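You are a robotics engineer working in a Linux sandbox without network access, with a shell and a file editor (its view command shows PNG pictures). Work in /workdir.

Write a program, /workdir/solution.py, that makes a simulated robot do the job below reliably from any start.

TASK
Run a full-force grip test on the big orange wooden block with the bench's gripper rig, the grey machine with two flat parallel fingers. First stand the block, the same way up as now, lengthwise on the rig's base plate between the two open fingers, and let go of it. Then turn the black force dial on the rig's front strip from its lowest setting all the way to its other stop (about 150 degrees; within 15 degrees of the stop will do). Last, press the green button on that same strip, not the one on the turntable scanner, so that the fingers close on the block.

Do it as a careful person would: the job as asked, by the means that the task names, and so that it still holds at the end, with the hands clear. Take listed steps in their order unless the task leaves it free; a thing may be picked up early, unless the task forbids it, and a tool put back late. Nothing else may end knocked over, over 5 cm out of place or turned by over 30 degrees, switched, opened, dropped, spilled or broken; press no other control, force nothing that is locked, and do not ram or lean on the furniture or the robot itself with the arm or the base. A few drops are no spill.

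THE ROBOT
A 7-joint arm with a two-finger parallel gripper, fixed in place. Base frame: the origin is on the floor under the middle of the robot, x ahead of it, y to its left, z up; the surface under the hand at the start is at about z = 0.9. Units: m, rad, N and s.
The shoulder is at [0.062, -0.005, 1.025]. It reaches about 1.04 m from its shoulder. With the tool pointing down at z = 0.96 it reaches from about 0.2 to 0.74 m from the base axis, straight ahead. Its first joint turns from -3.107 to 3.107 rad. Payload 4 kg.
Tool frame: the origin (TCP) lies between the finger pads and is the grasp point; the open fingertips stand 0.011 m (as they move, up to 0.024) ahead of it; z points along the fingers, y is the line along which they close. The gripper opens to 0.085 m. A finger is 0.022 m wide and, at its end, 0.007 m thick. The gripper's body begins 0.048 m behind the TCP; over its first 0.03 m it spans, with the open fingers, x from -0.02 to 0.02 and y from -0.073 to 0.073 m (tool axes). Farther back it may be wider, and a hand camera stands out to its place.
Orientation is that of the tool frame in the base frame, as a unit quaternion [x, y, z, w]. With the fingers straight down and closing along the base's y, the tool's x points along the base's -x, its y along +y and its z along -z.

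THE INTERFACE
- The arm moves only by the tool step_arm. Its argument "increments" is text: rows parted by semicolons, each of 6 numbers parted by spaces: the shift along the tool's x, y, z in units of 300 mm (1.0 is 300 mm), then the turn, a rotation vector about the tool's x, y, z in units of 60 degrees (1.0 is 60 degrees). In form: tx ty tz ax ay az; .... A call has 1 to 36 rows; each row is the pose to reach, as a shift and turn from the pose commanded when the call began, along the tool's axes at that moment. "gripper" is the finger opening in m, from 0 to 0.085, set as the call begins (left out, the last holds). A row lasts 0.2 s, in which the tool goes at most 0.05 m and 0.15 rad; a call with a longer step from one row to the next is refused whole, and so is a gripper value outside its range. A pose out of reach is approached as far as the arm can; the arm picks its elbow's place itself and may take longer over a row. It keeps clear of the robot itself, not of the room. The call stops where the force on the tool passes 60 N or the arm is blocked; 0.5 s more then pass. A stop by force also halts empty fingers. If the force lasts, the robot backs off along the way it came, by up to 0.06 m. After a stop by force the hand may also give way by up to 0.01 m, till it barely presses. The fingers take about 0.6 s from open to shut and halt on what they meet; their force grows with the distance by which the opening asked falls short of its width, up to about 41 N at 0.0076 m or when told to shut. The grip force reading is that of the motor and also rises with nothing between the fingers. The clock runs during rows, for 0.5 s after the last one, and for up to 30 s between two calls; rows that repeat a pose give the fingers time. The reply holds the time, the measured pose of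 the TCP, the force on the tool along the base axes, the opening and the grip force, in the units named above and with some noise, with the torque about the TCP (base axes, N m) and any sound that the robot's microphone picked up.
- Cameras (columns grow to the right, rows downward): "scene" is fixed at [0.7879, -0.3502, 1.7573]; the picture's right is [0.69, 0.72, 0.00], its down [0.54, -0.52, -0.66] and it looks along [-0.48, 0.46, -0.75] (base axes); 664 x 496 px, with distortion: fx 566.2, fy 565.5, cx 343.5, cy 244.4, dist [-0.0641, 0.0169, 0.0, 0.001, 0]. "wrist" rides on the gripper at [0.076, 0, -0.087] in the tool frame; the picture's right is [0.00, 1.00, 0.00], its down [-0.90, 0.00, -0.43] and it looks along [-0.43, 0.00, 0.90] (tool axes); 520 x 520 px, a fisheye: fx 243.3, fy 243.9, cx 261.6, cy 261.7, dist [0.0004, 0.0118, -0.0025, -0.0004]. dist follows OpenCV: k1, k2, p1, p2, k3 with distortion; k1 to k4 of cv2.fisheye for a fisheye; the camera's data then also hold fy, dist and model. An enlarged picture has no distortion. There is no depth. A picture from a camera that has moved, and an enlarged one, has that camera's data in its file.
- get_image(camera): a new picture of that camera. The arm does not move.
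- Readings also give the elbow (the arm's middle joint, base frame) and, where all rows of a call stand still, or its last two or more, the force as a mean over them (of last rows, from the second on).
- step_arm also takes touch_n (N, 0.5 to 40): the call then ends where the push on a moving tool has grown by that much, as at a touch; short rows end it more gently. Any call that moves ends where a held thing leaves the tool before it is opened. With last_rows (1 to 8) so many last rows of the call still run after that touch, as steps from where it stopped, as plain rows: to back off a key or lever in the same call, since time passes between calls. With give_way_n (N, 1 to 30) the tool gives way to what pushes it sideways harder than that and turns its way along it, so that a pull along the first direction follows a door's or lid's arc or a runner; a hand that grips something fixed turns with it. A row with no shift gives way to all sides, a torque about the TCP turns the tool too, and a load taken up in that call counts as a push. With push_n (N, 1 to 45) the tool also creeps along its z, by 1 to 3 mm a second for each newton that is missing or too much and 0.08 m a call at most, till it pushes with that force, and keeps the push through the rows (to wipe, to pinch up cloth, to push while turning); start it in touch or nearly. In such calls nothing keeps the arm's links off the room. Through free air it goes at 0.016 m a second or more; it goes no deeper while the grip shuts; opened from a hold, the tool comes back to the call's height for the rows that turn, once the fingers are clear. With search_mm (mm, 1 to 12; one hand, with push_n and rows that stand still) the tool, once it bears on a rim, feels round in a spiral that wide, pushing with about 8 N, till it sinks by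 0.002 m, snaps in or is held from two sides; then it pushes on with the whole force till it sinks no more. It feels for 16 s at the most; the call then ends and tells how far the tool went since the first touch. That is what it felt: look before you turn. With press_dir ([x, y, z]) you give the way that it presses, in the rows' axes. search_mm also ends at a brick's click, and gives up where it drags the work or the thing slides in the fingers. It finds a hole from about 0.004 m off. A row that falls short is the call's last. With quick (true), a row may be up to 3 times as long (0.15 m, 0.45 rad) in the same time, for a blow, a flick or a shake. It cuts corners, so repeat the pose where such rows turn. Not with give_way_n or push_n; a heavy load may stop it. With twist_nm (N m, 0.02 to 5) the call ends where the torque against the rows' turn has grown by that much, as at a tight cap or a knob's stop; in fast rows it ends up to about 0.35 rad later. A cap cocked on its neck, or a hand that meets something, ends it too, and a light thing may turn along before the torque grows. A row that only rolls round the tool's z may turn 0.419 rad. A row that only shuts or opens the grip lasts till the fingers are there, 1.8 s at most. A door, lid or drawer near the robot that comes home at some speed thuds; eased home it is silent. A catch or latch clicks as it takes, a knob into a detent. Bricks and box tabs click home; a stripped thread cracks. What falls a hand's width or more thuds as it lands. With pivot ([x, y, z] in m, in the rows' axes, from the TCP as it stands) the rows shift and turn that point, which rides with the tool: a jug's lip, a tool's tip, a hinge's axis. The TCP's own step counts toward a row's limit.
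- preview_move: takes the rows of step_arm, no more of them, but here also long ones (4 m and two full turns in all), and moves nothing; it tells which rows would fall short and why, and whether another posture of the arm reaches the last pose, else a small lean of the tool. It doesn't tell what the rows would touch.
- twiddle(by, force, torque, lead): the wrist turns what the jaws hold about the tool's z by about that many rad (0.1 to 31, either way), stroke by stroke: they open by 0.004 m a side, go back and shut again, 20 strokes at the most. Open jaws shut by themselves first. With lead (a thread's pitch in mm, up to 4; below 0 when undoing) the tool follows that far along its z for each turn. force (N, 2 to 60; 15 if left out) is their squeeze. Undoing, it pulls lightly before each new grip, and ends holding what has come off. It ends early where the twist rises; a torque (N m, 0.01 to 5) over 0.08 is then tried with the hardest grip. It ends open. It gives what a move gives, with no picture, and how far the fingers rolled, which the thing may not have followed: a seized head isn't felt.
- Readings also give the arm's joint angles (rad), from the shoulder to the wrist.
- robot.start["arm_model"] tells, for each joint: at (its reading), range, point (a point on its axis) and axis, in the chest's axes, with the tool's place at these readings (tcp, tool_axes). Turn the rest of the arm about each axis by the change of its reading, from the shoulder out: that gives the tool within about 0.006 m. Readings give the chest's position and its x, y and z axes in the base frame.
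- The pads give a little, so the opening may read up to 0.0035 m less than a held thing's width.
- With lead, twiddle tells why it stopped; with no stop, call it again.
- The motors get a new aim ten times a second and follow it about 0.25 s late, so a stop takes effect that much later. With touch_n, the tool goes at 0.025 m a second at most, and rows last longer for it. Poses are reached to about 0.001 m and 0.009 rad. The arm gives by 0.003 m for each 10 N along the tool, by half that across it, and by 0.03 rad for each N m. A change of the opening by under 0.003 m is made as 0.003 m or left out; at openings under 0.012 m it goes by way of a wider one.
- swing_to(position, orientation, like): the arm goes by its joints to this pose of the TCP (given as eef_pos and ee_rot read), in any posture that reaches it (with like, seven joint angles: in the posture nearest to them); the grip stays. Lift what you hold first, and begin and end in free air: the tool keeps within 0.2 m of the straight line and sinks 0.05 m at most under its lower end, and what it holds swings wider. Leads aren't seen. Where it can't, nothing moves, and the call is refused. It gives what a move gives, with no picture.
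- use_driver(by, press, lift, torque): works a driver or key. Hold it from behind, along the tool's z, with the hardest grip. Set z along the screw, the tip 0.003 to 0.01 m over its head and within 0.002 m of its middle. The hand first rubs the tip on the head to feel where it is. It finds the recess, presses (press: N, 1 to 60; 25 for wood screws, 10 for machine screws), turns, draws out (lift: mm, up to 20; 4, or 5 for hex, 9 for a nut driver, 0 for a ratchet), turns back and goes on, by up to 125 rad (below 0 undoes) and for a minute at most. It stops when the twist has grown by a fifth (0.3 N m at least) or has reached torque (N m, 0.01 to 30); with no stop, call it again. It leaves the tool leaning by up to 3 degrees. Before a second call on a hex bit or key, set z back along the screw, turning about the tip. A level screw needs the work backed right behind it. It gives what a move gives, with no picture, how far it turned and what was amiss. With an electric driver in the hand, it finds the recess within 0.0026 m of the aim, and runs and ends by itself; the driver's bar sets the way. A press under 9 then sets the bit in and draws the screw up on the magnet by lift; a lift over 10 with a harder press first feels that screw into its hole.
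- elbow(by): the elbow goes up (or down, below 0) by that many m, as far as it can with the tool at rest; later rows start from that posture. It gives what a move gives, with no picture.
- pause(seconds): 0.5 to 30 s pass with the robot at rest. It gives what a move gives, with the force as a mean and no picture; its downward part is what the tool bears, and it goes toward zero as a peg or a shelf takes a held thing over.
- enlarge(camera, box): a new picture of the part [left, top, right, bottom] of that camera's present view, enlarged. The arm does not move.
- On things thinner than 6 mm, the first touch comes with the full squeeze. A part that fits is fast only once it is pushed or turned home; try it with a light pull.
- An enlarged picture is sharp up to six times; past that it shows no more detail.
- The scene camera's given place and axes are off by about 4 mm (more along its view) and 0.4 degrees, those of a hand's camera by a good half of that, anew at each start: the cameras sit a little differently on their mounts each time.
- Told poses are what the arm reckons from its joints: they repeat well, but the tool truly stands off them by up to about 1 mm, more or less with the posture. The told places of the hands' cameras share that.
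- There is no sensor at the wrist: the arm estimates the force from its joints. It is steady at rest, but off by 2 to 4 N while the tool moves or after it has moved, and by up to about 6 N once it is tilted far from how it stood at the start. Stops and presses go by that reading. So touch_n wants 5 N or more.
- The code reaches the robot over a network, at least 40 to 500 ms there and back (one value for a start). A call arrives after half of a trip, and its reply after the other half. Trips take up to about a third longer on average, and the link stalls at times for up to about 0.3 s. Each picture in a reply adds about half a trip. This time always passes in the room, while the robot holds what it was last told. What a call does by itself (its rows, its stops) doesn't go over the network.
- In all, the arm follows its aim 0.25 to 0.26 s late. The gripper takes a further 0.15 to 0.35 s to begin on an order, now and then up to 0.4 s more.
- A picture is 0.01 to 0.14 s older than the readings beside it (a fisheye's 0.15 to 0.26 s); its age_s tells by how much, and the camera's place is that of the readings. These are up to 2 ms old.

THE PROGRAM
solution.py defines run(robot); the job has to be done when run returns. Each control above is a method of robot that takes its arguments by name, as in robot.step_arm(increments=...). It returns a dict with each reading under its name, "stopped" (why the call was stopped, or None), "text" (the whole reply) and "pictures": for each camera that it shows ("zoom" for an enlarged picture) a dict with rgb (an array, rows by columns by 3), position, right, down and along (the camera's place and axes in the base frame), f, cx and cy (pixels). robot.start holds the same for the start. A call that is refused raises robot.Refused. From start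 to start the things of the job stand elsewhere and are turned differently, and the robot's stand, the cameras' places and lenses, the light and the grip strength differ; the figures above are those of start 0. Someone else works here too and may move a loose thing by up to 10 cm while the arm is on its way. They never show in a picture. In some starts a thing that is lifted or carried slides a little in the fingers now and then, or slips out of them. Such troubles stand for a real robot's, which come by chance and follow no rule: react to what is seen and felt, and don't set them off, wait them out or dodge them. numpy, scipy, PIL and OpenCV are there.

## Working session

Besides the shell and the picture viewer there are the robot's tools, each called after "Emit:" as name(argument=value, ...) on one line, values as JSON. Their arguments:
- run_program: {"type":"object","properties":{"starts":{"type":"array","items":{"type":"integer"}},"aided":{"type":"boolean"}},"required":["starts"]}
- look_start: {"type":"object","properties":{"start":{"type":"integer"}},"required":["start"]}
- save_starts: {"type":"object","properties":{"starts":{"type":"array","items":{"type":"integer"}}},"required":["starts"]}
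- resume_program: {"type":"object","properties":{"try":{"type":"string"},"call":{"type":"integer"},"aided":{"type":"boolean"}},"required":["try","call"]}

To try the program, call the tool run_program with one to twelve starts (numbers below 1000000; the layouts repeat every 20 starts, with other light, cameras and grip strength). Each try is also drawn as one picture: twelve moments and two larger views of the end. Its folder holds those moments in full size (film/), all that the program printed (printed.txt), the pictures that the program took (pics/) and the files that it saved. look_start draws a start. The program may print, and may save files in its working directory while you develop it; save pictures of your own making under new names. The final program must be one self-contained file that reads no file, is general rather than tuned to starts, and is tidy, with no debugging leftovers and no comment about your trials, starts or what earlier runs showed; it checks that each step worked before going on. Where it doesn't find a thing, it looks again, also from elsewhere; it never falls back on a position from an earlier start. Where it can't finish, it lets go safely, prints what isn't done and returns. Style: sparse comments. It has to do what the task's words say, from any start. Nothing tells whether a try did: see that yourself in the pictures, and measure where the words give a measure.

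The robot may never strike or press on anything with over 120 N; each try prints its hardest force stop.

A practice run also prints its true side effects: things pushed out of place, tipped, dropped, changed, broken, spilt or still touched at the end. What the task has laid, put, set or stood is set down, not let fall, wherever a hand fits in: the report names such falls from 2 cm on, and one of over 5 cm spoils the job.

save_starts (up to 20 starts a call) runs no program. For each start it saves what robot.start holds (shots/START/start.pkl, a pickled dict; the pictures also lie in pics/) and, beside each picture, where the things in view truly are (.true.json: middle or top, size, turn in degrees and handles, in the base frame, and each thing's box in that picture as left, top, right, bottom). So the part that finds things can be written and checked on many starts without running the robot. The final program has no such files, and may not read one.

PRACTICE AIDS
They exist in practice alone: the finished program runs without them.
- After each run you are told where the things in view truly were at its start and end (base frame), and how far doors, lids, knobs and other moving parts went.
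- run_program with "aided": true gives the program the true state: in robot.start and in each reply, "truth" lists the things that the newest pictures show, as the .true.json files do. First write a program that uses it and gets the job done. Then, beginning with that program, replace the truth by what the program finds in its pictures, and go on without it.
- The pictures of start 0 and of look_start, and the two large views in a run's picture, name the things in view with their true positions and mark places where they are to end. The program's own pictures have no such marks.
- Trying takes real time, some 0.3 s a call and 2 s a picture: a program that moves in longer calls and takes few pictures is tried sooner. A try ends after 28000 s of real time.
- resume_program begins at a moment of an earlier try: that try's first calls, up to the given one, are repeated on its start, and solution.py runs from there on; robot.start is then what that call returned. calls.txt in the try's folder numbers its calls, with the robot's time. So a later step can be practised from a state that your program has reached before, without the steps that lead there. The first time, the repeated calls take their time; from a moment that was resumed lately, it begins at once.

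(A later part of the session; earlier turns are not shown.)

```bash
cd /workdir && cat mk.sh && wc -l part_vision.py part_job.py && cat part_vision.py
```

```text
#!/bin/bash
cd /workdir; cat part_vision.py part_job.py > solution.py
for p in "$@"; do cat part_$p.py >> solution.py; done
python3 -m py_compile solution.py
  298 part_vision.py
  394 part_job.py
  692 total
"""Grip test: stand the orange block in the rig, turn the force dial up, press the green button."""
from dataclasses import dataclass
from itertools import product

import cv2
import numpy as np
from scipy.ndimage import map_coordinates
from scipy.optimize import least_squares
from scipy.spatial.transform import Rotation

DEG = np.pi / 180
UP = np.array([0.0, 0.0, 1.0])
BENCH_Z = 0.9
BLOCK = np.array([0.135, 0.055, 0.093])

# Rig frame: origin on the base plate between the fingers, x from the front strip to the housing.
PLATE_HEIGHT = 0.012
PLATE_HALF_WIDTH = 0.17
STRIP_X = -0.112
STRIP_TOP = 0.018
FINGER_TOP = 0.061
DIAL = np.array([-0.115, -0.090, 0.037])
DIAL_RADIUS = 0.0148
DIAL_TOP = 0.042
DIAL_STOP = -75 * DEG
BUTTON = np.array([-0.105, 0.115, 0.024])
BUTTON_RADIUS = 0.011
BUTTON_TOP = 0.029

SHOULDER = np.array([0.062, -0.005, 1.025])
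FINGERTIP = 0.024
GRIP_DEPTH = 0.026
OVERVIEW = np.array([0.40, 0.20, 1.17])
SEARCH_SPOTS = ((0.45, 0.05), (0.42, -0.15), (0.55, 0.0), (0.33, 0.05), (0.45, 0.32))


class Unfinished(Exception):
    pass


def wrap(angle, period=2 * np.pi):
    return (angle + period / 2) % period - period / 2


def about_z(yaw):
    return Rotation.from_rotvec(yaw * UP)


def heading(vector):
    return np.arctan2(vector[1], vector[0])


def spokes(angles):
    return np.stack([np.cos(angles), np.sin(angles), np.zeros_like(angles)], -1)


@dataclass
class Rig:
    origin: np.ndarray
    yaw: float

    def at(self, points):
        return self.origin + np.asarray(points) @ about_z(self.yaw).as_matrix().T

    def local(self, points):
        return (np.asarray(points) - self.origin) @ about_z(self.yaw).as_matrix()


@dataclass
class Block:
    centre: np.ndarray
    yaw: float
    pitch: float = 0.0
    score: float = 0.0

    @property
    def axes(self):
        return Rotation.from_euler('ZY', [self.yaw, self.pitch]).as_matrix()

    @property
    def bottom(self):
        return self.centre[2] - np.abs(self.axes[2]) @ BLOCK / 2

    def foot(self, z):
        return np.r_[self.centre[:2], z]

    def outline(self, eye):
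        """Outward normals of the planes through the eye that touch the block's outline."""
        axes, half = self.axes, BLOCK / 2
        eye = (eye - self.centre) @ axes
        normals = []
        for (a, b), s, t in product(((0, 1), (1, 2), (2, 0)), (-1, 1), (-1, 1)):
            if (s * eye[a] > half[a]) != (t * eye[b] > half[b]):
                normal = np.zeros(3)
                normal[a], normal[b] = t * half[b] - eye[b], eye[a] - s * half[a]
                normals.append(normal * np.sign(normal @ eye) / np.linalg.norm(normal))
        return np.array(normals or [np.zeros(3)]) @ axes.T


class View:
    """A picture with its camera model and colour measures."""

    def __init__(self, picture, height_error=0.0):
        self.eye = picture['position'] - height_error * UP
        self.axes = np.array([picture['right'], picture['down'], picture['along']], float)
        self.f = picture['f']
        self.matrix = np.array([[self.f, 0, picture['cx']],
                                [0, picture.get('fy', self.f), picture['cy']], [0, 0, 1]])
        self.dist = np.array(picture.get('dist', np.zeros(5)), float)
        self.lens = cv2.fisheye if picture.get('model') == 'fisheye' else cv2
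        rgb = cv2.GaussianBlur(np.asarray(picture['rgb'], np.float32), (0, 0), 0.8)
        r, g, b = np.moveaxis(rgb, -1, 0)
        self.grey = rgb.mean(axis=2)
        self.green = (g - np.maximum(r, b)) / (g + 10)
        hue = (g - b) / np.maximum(r - b, 1)
        self.warmth = (r - b) / (r + b + 6) * ((hue > 0.25) & (hue < 0.76) & (r > 30))

    def rays(self, pixels):
        pixels = np.asarray(pixels, float).reshape(-1, 1, 2)
        flat = self.lens.undistortPoints(pixels, self.matrix, self.dist).reshape(-1, 2)
        rays = np.c_[flat, np.ones(len(flat))] @ self.axes
        return rays / np.linalg.norm(rays, axis=1, keepdims=True)

    def at_height(self, ray, z):
        return self.eye + ray * (z - self.eye[2]) / min(ray[2], -1e-3)

    def sample(self, image, points):
        """The image's values at places in the room; 0 where they are out of view."""
        seen = (points.reshape(-1, 1, 3) - self.eye) @ self.axes.T
        pixels = self.lens.projectPoints(seen, np.zeros(3), np.zeros(3), self.matrix, self.dist)[0]
        values = map_coordinates(image, pixels.reshape(-1, 2).T[::-1], order=1)
        return (values * (seen[:, 0, 2] > 0)).reshape(points.shape[:-1])


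def fit_disc(view, image, centre, radius):
    """Middle of a level disc that is bright in the image, or None."""
    ways = spokes(np.arange(0, 360, 7.5) * DEG)
    for spread in (0.8, 0.5, 0.35):
        radii = radius * np.linspace(1 - spread, 1 + spread, 61)
        values = view.sample(image, centre + ways[:, None] * radii[:, None])
        rim = ways[:, :2] * radii[3 + np.argmax(values[:, :-6] - values[:, 6:], axis=1), None]
        fit = least_squares(lambda v: np.linalg.norm(rim - v[:2], axis=1) - v[2], [0, 0, radius],
                            loss='cauchy', f_scale=0.0007, x_scale=0.001)
        centre = centre + [fit.x[0], fit.x[1], 0]
    is_round = np.median(np.abs(fit.fun)) < 0.1 * radius and 0.75 < fit.x[2] / radius < 1.3
    return centre if is_round else None


def find_rig(view):
    """The rig, known by a green button and a black dial on a pale strip with bench before it."""
    knob = DIAL + 0.007 * spokes(np.arange(6) * 60 * DEG)
    strip = np.array([[x, y, STRIP_TOP] for x in (-0.095, -0.11, -0.125)
                      for y in (-0.135, -0.04, -0.02, 0.0, 0.02, 0.08, 0.138)])
    bench = np.array([[-0.17, y, -PLATE_HEIGHT] for y in np.linspace(-0.14, 0.14, 8)])
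    yaws = np.arange(-180, 180, 1.0) * DEG
    knob, strip, bench = (np.array([about_z(yaw).apply(points - BUTTON) for yaw in yaws])
                          for points in (knob, strip, bench))
    _, _, stats, middles = cv2.connectedComponentsWithStats((view.green > 0.2).astype(np.uint8))
    best, rig = 0.35, None
    for area, middle in zip(stats[1:, cv2.CC_STAT_AREA], middles[1:]):
        button = view.at_height(view.rays(middle)[0], BENCH_Z + PLATE_HEIGHT + BUTTON[2])
        radius = np.sqrt(area / np.pi) / view.f * np.linalg.norm(button - view.eye)
        if area < 8 or not 0.5 < radius / BUTTON_RADIUS < 1.8:
            continue
        dull, pale = np.percentile(view.sample(view.grey, button + strip), [15, 85], axis=1)
        contrast = (dull - view.sample(view.grey, button + knob).mean(axis=1)) / (pale + 10)
        wood = np.median(view.sample(view.warmth, button + bench), axis=1)
        tint = np.percentile(view.sample(view.warmth, button + strip), 85, axis=1)
        contrast *= wood > tint + 0.04
        i = np.argmax(contrast)
        if contrast[i] > best:
            best, rig = contrast[i], Rig(button - about_z(yaws[i]).apply(BUTTON), yaws[i])
    return rig


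def refine_rig(view, rig):
    """Fits dial and button; their spacing gives the rig's height."""
    span = np.linalg.norm((BUTTON - DIAL)[:2])
    for _ in range(3):
        dial = fit_disc(view, -view.grey, rig.at(DIAL), DIAL_RADIUS)
        button = fit_disc(view, view.green, rig.at(BUTTON), BUTTON_RADIUS)
        if dial is None or button is None:
            return None
        middle = (dial + button) / 2
        middle = view.eye + (middle - view.eye) * span / np.linalg.norm((button - dial)[:2])
        yaw = wrap(heading(button - dial) - heading(BUTTON - DIAL))
        rig = Rig(middle - about_z(yaw).apply((DIAL + BUTTON) / 2), yaw)
    return rig


def read_dial(view, rig):
    """The dial's middle and its pointer's angle in the rig frame, or None."""
    middle = fit_disc(view, -view.grey, rig.at(DIAL), DIAL_RADIUS)
    if middle is None:
        return None
    angles = np.arange(-180, 180, 1.0) * DEG
    points = spokes(angles + rig.yaw)[:, None] * np.linspace(0.006, 0.011, 6)[:, None]
    grey = view.sample(view.grey, middle + (DIAL_TOP - DIAL[2]) * UP + points).mean(axis=1)
    mark = grey - np.median(grey)
    if mark.max() < 0.5 * np.median(grey) + 8:
        return None
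    weights = np.maximum(mark - 0.6 * mark.max(), 0)
    return middle, heading(weights @ spokes(angles))


def pads_shown(view, rig):
    """For each of the rig's fingers, the width of the dark band seen beside the block's place."""
    across = np.arange(0.030, 0.066, 0.0005)
    widths = []
    for side in (-1, 1):
        points = [[[x, side * y, FINGER_TOP] for x in np.linspace(-0.025, -0.005, 6)] for y in across]
        points = rig.at(points)
        grey = np.median(view.sample(view.grey, points), axis=1)
        widths.append(0.0005 * np.sum(grey < 0.4 * np.percentile(grey, 80)))
    return np.array(widths)


def orange_patches(view):
    """Masks of patches that are a stronger orange than their surroundings, cut at several levels."""
    for level in (0.24, 0.30, 0.37):
        mask = (view.warmth > level).astype(np.uint8)
        mask = cv2.morphologyEx(mask, cv2.MORPH_OPEN, np.ones((3, 3), np.uint8))
        _, labels, stats, _ = cv2.connectedComponentsWithStats(mask)
        areas = stats[1:, cv2.CC_STAT_AREA]
        for i in np.argsort(-areas)[:3]:
            patch = labels == i + 1
            if areas[i] > 400 and np.median(view.warmth[patch]) > level + 0.06:
                yield patch


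def fit_block(view, patch, guesses, may_pitch=False):
    """Fits the block's outline to an orange patch and scores the match from 0 to 1."""
    contours = cv2.findContours(patch.astype(np.uint8), cv2.RETR_EXTERNAL, cv2.CHAIN_APPROX_NONE)[0]
    edge = max(contours, key=len)[:, 0]
    edge = edge[::1 + len(edge) // 300]
    rays = view.rays(edge)
    # Something dark, such as the hand, may hide the true edge.
    dark = (view.grey < 0.5 * np.median(view.grey[patch])) & ~patch
    hidden = cv2.dilate(dark.astype(np.uint8), np.ones((7, 7), np.uint8))[edge[:, 1], edge[:, 0]] > 0

    def outside(block, rays):
        return (rays @ block.outline(view.eye).T).max(axis=1) * view.f + 0.5

    def refine(guess, loss, hidden_weight, steps):
        def block(v):
            return Block(guess.centre + v[:3] / 100, guess.yaw + v[3] / 10,
                         guess.pitch + v[4] / 10 if may_pitch else 0.0)

        def misfit(v):
            gaps = outside(block(v), rays)
            return np.r_[np.where(hidden & (gaps < 0), hidden_weight, 1) * gaps, 0.5 * v[2], v[4:]]

        fit = least_squares(misfit, np.zeros(4 + may_pitch), loss=loss, f_scale=1.5, max_nfev=steps)
        return fit.cost, block(fit.x)

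    _, block = min((refine(guess, 'soft_l1', 0.02, 15) for guess in guesses), key=lambda fit: fit[0])
    _, block = refine(block, 'cauchy', 0.5, 30)
    rows, columns = np.mgrid[0:patch.shape[0]:3, 0:patch.shape[1]:3].reshape(2, -1)
    inside = outside(block, view.rays(np.c_[columns, rows])) < 0.5
    orange, shown = patch[rows, columns], ~dark[rows, columns]
    overlap = np.sum(inside & orange) / max(np.sum((inside & shown) | orange), 1)
    on_edge = np.abs(outside(block, rays)) < 2.5
    agreement = np.sum(on_edge) / max(np.sum(on_edge | ~hidden), 30)
    block.score = overlap * agreement * min(1, np.sum(inside & orange) / (0.7 * np.sum(inside) + 1))
    return block


def best_fit(blocks):
    """A later fit must be clearly better: a higher cut may lose a pale face and feign a pitch."""
    best, bar = None, 0.4
    for block in blocks:
        merit = block.score * (1 - min(abs(block.pitch), 10 * DEG))
        if merit > bar:
            best, bar = block, merit + 0.08
        if bar > 0.99:
            break
    return best


def find_block(view, bench_z):
    """The block standing upright on the bench or the rig, or None."""
    def fits():
        for patch in orange_patches(view):
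            ray = view.rays(np.argwhere(patch)[::7, ::-1]).mean(axis=0)
            centre = view.at_height(ray, bench_z + BLOCK[2] / 2)
            if np.hypot(*centre[:2]) < 0.85:
                guesses = [Block(centre, yaw * DEG) for yaw in range(0, 180, 30)]
                block = fit_block(view, patch, guesses)
                if -0.025 < block.bottom - bench_z < 0.07:
                    yield block
    return best_fit(fits())


def track_block(view, expected):
    """The block near its expected pose, which may have slid down or tilted."""
    guesses = [Block(expected.centre - drop * UP, expected.yaw) for drop in (0, 0.03)]
    fits = (fit_block(view, patch, guesses, may_pitch=True) for patch in orange_patches(view))
    return best_fit(block for block in fits if np.linalg.norm(block.centre - expected.centre) < 0.07)
```

```bash
cd /workdir && cat part_job.py
```

```text
def pointing_down(yaw):
    return about_z(yaw) * Rotation.from_quat([0, 1, 0, 0])


def ceiling(spot):
    """The highest the downward tool gets over a spot, by the arm's length and its wrist's range."""
    out = min(np.linalg.norm(spot[:2] - SHOULDER[:2]), 0.7)
    wrist = min(np.sqrt(0.725**2 - out**2), np.sqrt(0.42**2 - (out - 0.283)**2) + 0.13)
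    return SHOULDER[2] + wrist - 0.31


def yaw_range(spot):
    """The yaws that the last joint allows over a spot."""
    return heading(spot - SHOULDER) + np.array([-345, -15]) * DEG


def allowed_yaw(yaw, spot):
    low, high = yaw_range(spot)
    return np.clip((low + high) / 2 + wrap(yaw - (low + high) / 2), low, high)


class Arm:
    """Moves the downward tool in the base frame. Yaws are unwrapped, as the last joint counts."""

    def __init__(self, robot):
        self.robot = robot
        self.state = robot.start
        self.camera_error = 0.0

    @property
    def position(self):
        return np.array(self.state['eef_pos'], float)

    @property
    def rotation(self):
        return Rotation.from_quat(self.state['ee_rot'])

    @property
    def yaw(self):
        rough = self.state['joint angles'][6] - np.pi + heading(self.position - SHOULDER)
        return rough + wrap(heading(self.rotation.apply([-1, 0, 0])) - rough)

    @property
    def opening(self):
        return self.state['gripper_width']

    def look(self, camera='wrist'):
        reply = self.robot.get_image(camera=camera)
        self.state = {**self.state, **reply}
        return View(reply['pictures'][camera], self.camera_error if camera == 'wrist' else 0.0)

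    def step(self, rows, **options):
        text = '; '.join(' '.join(f'{value:.5f}' for value in row) for row in rows)
        self.state = self.robot.step_arm(increments=text, **options)

    def grip(self, opening):
        self.step(np.zeros((3, 6)), gripper=opening)

    def move(self, position=None, yaw=None, step=0.04, turn=0.12, **options):
        """Goes in a straight line; tells whether it got there."""
        start, start_yaw = self.position, self.yaw
        position = start if position is None else position
        yaw = start_yaw if yaw is None else yaw
        count = int(max(np.linalg.norm(position - start) / step, abs(yaw - start_yaw) / turn)) + 1
        shares = np.arange(1, count + 1) / count
        calls = int(max(count / 34, abs(yaw - start_yaw) / 2.9)) + 1
        for part in np.array_split(shares, calls):
            to_tool = self.rotation.inv()
            places = start + part[:, None] * (position - start)
            yaws = start_yaw + part * (yaw - start_yaw)
            rows = [np.r_[to_tool.apply(place - self.position) / 0.3,
                          (to_tool * pointing_down(angle)).as_rotvec() / (60 * DEG)]
                    for place, angle in zip(places, yaws)]
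            self.step(rows + rows[-1:], **options)
            if self.state['stopped'] or np.linalg.norm(self.position - places[-1]) > 0.012:
                return False
        return abs(self.yaw - yaw) < 3 * DEG

    def move_to_height(self, z, **options):
        return self.move(np.r_[self.position[:2], min(z, ceiling(self.position))], **options)

    def swing(self, position, yaw):
        """Goes by the joints, into the posture that faces the place with the elbow up."""
        facing = heading(position - SHOULDER)
        like = [facing, 0.4, 0.0, 1.2, 0.0, 1.6, np.pi + yaw - facing]
        try:
            self.state = self.robot.swing_to(position=position.tolist(), like=like,
                                             orientation=pointing_down(yaw).as_quat().tolist())
        except self.robot.Refused:
            return False
        return np.linalg.norm(self.position - position) < 0.012


class GripTest:
    def __init__(self, robot):
        self.arm = Arm(robot)
        self.rig = None
        self.bench_z = BENCH_Z

    def travel(self, position, yaw, **options):
        """Takes the empty hand to a place, passing over everything on the bench."""
        arm, clear = self.arm, self.bench_z + 0.155
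        if arm.position[2] < clear - 0.01:
            arm.move_to_height(clear)
        above = np.r_[position[:2], min(max(position[2], clear), ceiling(position))]
        if not arm.move(above, yaw, **options):
            arm.move_to_height(self.bench_z + 0.24)
            if not (arm.swing(OVERVIEW, 0.0) and arm.move(above, yaw, **options)):
                return False
        return above[2] < position[2] + 0.002 or arm.move(position, yaw, touch_n=10)

    def survey(self):
        """Pictures of the bench from more and more places."""
        yield self.arm.look()
        yield self.arm.look('scene')
        for x, y in SEARCH_SPOTS:
            spot = np.array([x, y, self.bench_z + 0.25])
            self.travel(spot, allowed_yaw(-40 * DEG, spot), gripper=0.085)
            yield self.arm.look()
        yield self.arm.look('scene')

    def look_at_rig(self):
        spot = self.rig.at([-0.07, 0, 0.188])
        self.travel(spot, allowed_yaw(self.rig.yaw, spot), gripper=0.085)
        return self.arm.look()

    def locate_rig(self):
        if not self.arm.swing(OVERVIEW, 0.0):
            self.arm.move(OVERVIEW, -np.pi)
            self.arm.swing(OVERVIEW, 0.0)
        for view in self.survey():
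            self.rig = find_rig(view)
            if self.rig:
                view = self.look_at_rig()
                rough = find_rig(view)
                self.rig = rough and refine_rig(view, rough)
            if self.rig:
                if pads_shown(view, self.rig).min() < 0.005:
                    raise Unfinished("the rig's fingers are not seen open")
                # A small difference from the bench's stated height is the camera's mounting error.
                error = np.clip(self.rig.origin[2] - PLATE_HEIGHT - BENCH_Z, -0.01, 0.01)
                self.arm.camera_error = error
                self.rig.origin[2] -= error
                self.bench_z = self.rig.origin[2] - PLATE_HEIGHT
                return
        raise Unfinished('the rig was not found')

    def is_loaded(self, block):
        if block is None or block.score < 0.75:
            return False
        offset = self.rig.local(block.centre) - BLOCK[2] / 2 * UP
        return (np.all(np.abs(offset) < [0.009, 0.011, 0.015])
                and abs(wrap(block.yaw - self.rig.yaw, np.pi)) < 5 * DEG)

    def grip_yaw(self, block):
        low, high = yaw_range(block.centre)
        yaws = low + (block.yaw - low) % np.pi + np.array([0, np.pi])
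        goal = allowed_yaw(self.rig.yaw, self.rig.origin)
        return min(yaws[yaws <= high], key=lambda yaw: abs(yaw - self.arm.yaw) + abs(yaw - goal))

    def locate_block(self):
        """Finds the block and ends with the open hand lined up over it."""
        arm = self.arm
        for view in self.survey():
            block = find_block(view, self.bench_z)
            for _ in range(4):
                if block is None:
                    break
                hover = block.foot(max(block.centre[2] + 0.11, self.bench_z + 0.155))
                self.travel(hover, self.grip_yaw(block), gripper=0.085)
                block = find_block(arm.look(), self.bench_z)
                if (block and block.score > 0.75
                        and np.linalg.norm((block.centre - arm.position)[:2]) < 0.015
                        and abs(wrap(block.yaw - arm.yaw, np.pi)) < 6 * DEG):
                    return block
        raise Unfinished('the block was not found standing upright within reach')

    def holding(self):
        return abs(self.arm.opening - BLOCK[1]) < 0.007 and self.arm.state['grip_force'] > 6

    def ideal_grip(self):
        return Block(self.arm.position + (GRIP_DEPTH - BLOCK[2] / 2) * UP, self.arm.yaw)

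    def held_block(self):
        """The block in the grip, or None if it has slipped out."""
        for _ in range(2):
            block = track_block(self.arm.look(), self.ideal_grip())
            if block:
                break
        return (block or self.ideal_grip()) if self.holding() else None

    def grip_depth(self, block):
        return block.centre[2] + BLOCK[2] / 2 - self.arm.position[2]

    def grip_is_poor(self, block):
        return self.grip_depth(block) < GRIP_DEPTH - 0.01 or abs(block.pitch) > 6 * DEG

    def release(self):
        """Opens the fingers and rises clear."""
        self.arm.grip(np.clip(self.arm.opening, 0.069, 0.085))
        self.arm.move_to_height(max(self.arm.position[2], self.bench_z + 0.16), step=0.025)

    def pick(self, block):
        """Grips the block, if it is still there when the fingers are round it."""
        arm = self.arm
        yaw = arm.yaw + wrap(block.yaw - arm.yaw, np.pi)
        arm.move(block.foot(arm.position[2]), yaw, gripper=0.078)
        arm.move(block.centre + (BLOCK[2] / 2 - GRIP_DEPTH) * UP, yaw, touch_n=8)
        seen = track_block(arm.look(), self.ideal_grip())
        if (seen is None or np.linalg.norm(seen.centre - self.ideal_grip().centre) > 0.014
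                or abs(wrap(seen.yaw - yaw, np.pi)) > 8 * DEG):
            return None
        arm.move_to_height(seen.centre[2] + BLOCK[2] / 2 - GRIP_DEPTH, touch_n=8)
        # Fingers told to shut would flick the block over if it slipped out.
        arm.grip(BLOCK[1] - 0.005)
        return self.held_block()

    def shift_block(self, block, spot, yaw=None, **options):
        """Moves the hand so that the middle of the held block's underside comes to the spot."""
        arm = self.arm
        yaw = arm.yaw if yaw is None else yaw
        place = spot - about_z(yaw - arm.yaw).apply(block.foot(block.bottom) - arm.position)
        return arm.move(np.r_[place[:2], min(place[2], ceiling(place))], yaw, **options)

    def set_down(self, block, spot):
        """Lowers the block till it bears on the spot."""
        if block.bottom > spot[2] + 0.015:
            self.shift_block(block, spot + 0.012 * UP, touch_n=10)
            block = self.held_block()
        for force in (7, 10, 14):
            if block is None:
                return
            free = self.shift_block(block, block.foot(spot[2] - 0.012), step=0.0025, touch_n=force)
            block = self.held_block()
            if block and not free and block.centre[2] - BLOCK[2] / 2 < spot[2] + 0.008:
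                return
        if block and block.bottom > spot[2] + 0.015:
            raise Unfinished('the block could not be set down')

    def route_to_rig(self, block):
        """Stops (spot, yaw) along the line of the front strip, then in between the rig's fingers.

        They are no higher than the strip and its controls demand, which keeps any fall short.
        """
        rig, low, high = self.rig, STRIP_TOP + 0.007, DIAL_TOP + 0.007
        y = rig.local(block.centre)[1]
        side = np.sign(y)
        if abs(y) > 0.185:
            edge = DIAL[1] - 0.052 if y < 0 else BUTTON[1] + 0.05
            beside = side * min(abs(y), PLATE_HALF_WIDTH + 0.04)
            lane = [(v, low) for v in np.linspace(y, beside, int(abs(y - beside) / 0.08) + 2)]
            lane += [(edge, low), (side * 0.09, high), (min(side, 0) * 0.03, high)]
        elif abs(y) > 0.012:
            lane = [(y, high), (min(side, 0) * 0.03, high)]
        else:
            lane = []
        stops = [(STRIP_X, v, z) for v, z in lane] + [(x, 0, low) for x in (STRIP_X, -0.055, 0)]
        stops, yaw = rig.at(stops), allowed_yaw(rig.yaw, rig.origin)
        return [(stops[0], self.arm.yaw)] + [(stop, yaw) for stop in stops]

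    def level_ground(self, block):
        """The spot under the block if it could stand there: open bench or the middle of the strip."""
        x, y, _ = self.rig.local(block.centre)
        extent = np.abs(about_z(-self.rig.yaw).apply(block.axes.T)[:, 1]) @ BLOCK / 2
        if abs(y) - extent > PLATE_HALF_WIDTH + 0.004 and abs(x - STRIP_X) < 0.015:
            return block.foot(self.bench_z)
        if abs(y) + extent < 0.038 and abs(x - STRIP_X) < 0.015:
            return block.foot(self.rig.origin[2] + STRIP_TOP)
        return None

    def transfer(self, block):
        """Takes the gripped block into the rig; sets it down on the way if the grip gets poor."""
        home, route, bumps = block, self.route_to_rig(block), 0
        for _ in range(40):
            spot, yaw = route[0]
            if block.bottom < spot[2] - 0.003:
                self.shift_block(block, block.foot(min(spot[2], block.bottom + 0.019)), step=0.01)
            elif self.shift_block(block, spot, yaw, touch_n=8):
                route.pop(0)
            else:
                route[0], bumps = (spot + 0.01 * UP, yaw), bumps + 1
            block = self.held_block()
            if block is None:
                return
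            if not route:
                return self.set_down(block, self.rig.origin)
            ground = self.level_ground(block)
            if np.linalg.norm((block.centre - home.centre)[:2]) < 0.008 and abs(home.pitch) < 4 * DEG:
                ground = block.foot(home.bottom)
            if ground is not None and self.grip_is_poor(block):
                return self.set_down(block, ground)
            if bumps > 3:
                break
        raise Unfinished('the way into the rig is blocked')

    def load_block(self):
        for _ in range(16):
            block = self.locate_block()
            if self.is_loaded(block):
                return
            block = self.pick(block)
            if block:
                self.transfer(block)
            self.release()
        raise Unfinished('the block did not come to stand between the fingers')

    def centre_on_dial(self, yaw):
        """The dial's middle from two wrist yaws, which cancels the camera's mounting error."""
        hover, seen, turns = self.rig.at(DIAL) + 0.06 * UP, [], []
        for angle in (yaw - 90 * DEG, yaw):
            there = self.arm.move(hover, angle) if seen else self.travel(hover, angle, gripper=0.055)
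            reading = there and read_dial(self.arm.look(), self.rig)
            if not reading:
                return None
            seen.append(complex(*reading[0][:2]))
            turns.append(np.exp(1j * self.arm.yaw))
        middle = seen[1] - turns[1] * (seen[1] - seen[0]) / (turns[1] - turns[0])
        return np.array([middle.real, middle.imag, self.rig.at(DIAL)[2]])

    def twist_dial(self, angle, torque):
        """Turns the dial clockwise by the angle, or till its stop resists with the torque."""
        arm = self.arm
        yaw = allowed_yaw(self.rig.yaw, self.rig.at(DIAL))
        middle = self.centre_on_dial(yaw)
        if middle is None:
            return
        place = middle + (STRIP_TOP - DIAL[2] + FINGERTIP + 0.006) * UP
        arm.move(np.r_[middle[:2], arm.position[2]], yaw, gripper=0.048)
        if arm.move(place, yaw, touch_n=8):
            arm.grip(2 * DIAL_RADIUS - 0.006)
            if abs(arm.opening - 2 * DIAL_RADIUS) < 0.004:
                arm.move(place, yaw - angle, turn=0.06, twist_nm=torque)
            arm.grip(0.048)

    def angle_to_stop(self):
        """How far the dial has still to go; its whole range if the pointer is not seen."""
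        reading = read_dial(self.look_at_rig(), self.rig)
        return reading[1] - DIAL_STOP if reading else -2 * DIAL_STOP

    def turn_dial(self):
        left = self.angle_to_stop()
        for torque in (0.35, 0.5, 0.7):
            self.twist_dial(left + 8 * DEG, torque)
            left = self.angle_to_stop()
            if left < 8 * DEG:
                return
        raise Unfinished('the dial is not seen at its upper stop')

    def press_button(self, force):
        arm = self.arm
        touch = self.rig.at([BUTTON[0], BUTTON[1], BUTTON_TOP + FINGERTIP])
        yaw = allowed_yaw(self.rig.yaw, touch)
        if self.travel(touch + 0.015 * UP, yaw, gripper=0.0):
            arm.move(touch - 0.016 * UP, yaw, step=0.002, touch_n=force)
        arm.move(touch + 0.04 * UP, yaw)

    def block_in_rig(self):
        return any(self.is_loaded(find_block(self.arm.look(), self.bench_z)) for _ in range(2))

    def rig_closed(self):
        return any(pads_shown(self.look_at_rig(), self.rig).max() < 0.004 for _ in range(2))

    def close_rig(self):
        for force in (7, 11, 16):
            if not self.block_in_rig():
                self.load_block()
            self.press_button(force)
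            if self.rig_closed():
                if self.block_in_rig():
                    return
                break
        raise Unfinished("the rig's fingers are not seen closed on the block")

    def let_go(self):
        """Sets down whatever is still held and takes the hand clear."""
        if self.holding():
            self.arm.move_to_height(self.bench_z + 0.04, step=0.003, touch_n=8)
        self.release()


def run(robot):
    test = GripTest(robot)
    steps = [('find the rig', test.locate_rig), ('stand the block in the rig', test.load_block),
             ('turn the dial to its stop', test.turn_dial), ('close the fingers', test.close_rig)]
    for index, (_, step) in enumerate(steps):
        try:
            step()
        except (Unfinished, robot.Refused) as reason:
            print(f"Not done: {', '.join(name for name, _ in steps[index:])} ({reason}).")
            test.let_go()
            return
    print('Done: the block is in the rig, the dial is at its stop and the fingers are closed.')
```

```bash
cd /workdir && ./mk.sh debug && cat part_debug.py && cat lg.sh && cat slips.py
```

```text
import sys as _sys
_f = open('log.txt', 'w')
def _log(*a): print(*a, file=_f, flush=True)
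def _who():
    fr = _sys._getframe(2); n = []
    while fr and len(n) < 3:
        if fr.f_code.co_name not in ('step', 'w', 'move', 'look', 'run', '_run', '<module>', 'shift_block', 'block_in_hand'): n.append(fr.f_code.co_name)
        if fr.f_code.co_name == 'run': break
        fr = fr.f_back
    return '<'.join(n)
_KEYS = ('time_s','eef_pos','ee_rot','wrist_force','ft_torque','gripper_width','grip_force','joint angles','elbow','chest position','chest axes','mean force')
def _wrap(name):
    old = getattr(Arm, name)
    def w(self, *a, **k):
        r = old(self, *a, **k); L = self.state
        extra = [l[:70] for l in L['text'].split('\n') if l.split(':')[0] not in _KEYS and not l.startswith('joints allow')]
        _log(f"{L['time_s']:.1f} {name} {_who()} p{np.round(self.position * 1000).astype(int)} y{self.yaw / DEG:.0f} F{L['wrist_force']} w{L['gripper_width']}/{L['grip_force']}", np.round(L['joint angles'], 1) if name == 'swing' else '', extra or '')
        return r
    setattr(Arm, name, w)
_wrap('step'); _wrap('swing')
_ol = Arm.look
def _look(self, camera='wrist'):
    v = _ol(self, camera)
    t = [t for t in self.state.get('truth', []) if t['name'] == 'wooden block']
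    _log('   look', camera, *([t[0]['centre'], t[0]['yaw'], t[0]['tilt']] if t else []))
    return v
Arm.look = _look
def _wf(name):
    old = globals()[name]
    def w(*a, **k):
        r = old(*a, **k)
        if isinstance(r, Block): s = f'{np.round(r.centre * 1000).astype(int)} y{r.yaw / DEG:.1f} p{r.pitch / DEG:.1f} s{r.score:.2f}'
        elif isinstance(r, Rig): s = f'{np.round(r.origin * 1000, 1)} y{r.yaw / DEG:.1f}'
        elif isinstance(r, tuple): s = f'{np.round(r[0] * 1000, 1)} {r[1] / DEG:.1f}'
        else: s = r
        _log('     ', name, s)
        return r
    globals()[name] = w
for _n in ('find_rig', 'refine_rig', 'read_dial', 'pads_shown', 'find_block', 'track_block'): _wf(_n)
#!/bin/bash
# compact log
sed -e 's/^   look \(wrist\)\?/ L/; s/^      / /; s/<load_block//; s/<transfer//' -e "s/stopped in row [0-9]*: //" $1/log.txt | awk '/^[0-9]/{printf "\n%s",$0;next}{printf " |%s",$0}' | sed 's/ step / /' | cut -c1-230
echo
import sys,re,numpy as np
for run in sys.argv[1:]:
    out=[];p=None;hold=False
    for l in open(run+'/log.txt'):
        m=re.match(r'([\d.]+) step (\S*) p\[(.*?)\] y(\S+) F.*? w([\d.]+)/([\d.]+)(.*)',l)
        if m:
            p=np.array(m[3].split(),float);w=float(m[5]);f=float(m[6])
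            if m[2].startswith('grip<pick'): hold=True; out.append(f'| G{w*1000:.1f}/{f:.0f}')
            if 'release' in m[2]: hold=False
            if 'left the tool' in m[7]: out.append(f'OUT({m[2].split("<")[0]},w{w*1000:.0f}{",thud" if "thud" in m[7] else ""})')
        m=re.match(r'   look wrist \[(.*)\] (\S+) (\S+)',l)
        if m and hold:
            c=np.array(eval(m[1]))*1000; out.append(f'{c[2]+46.5-p[2]:.0f}'+(f't{m[3]}' if float(m[3])>1 else ''))
    print(run[5:],' '.join(out))
```

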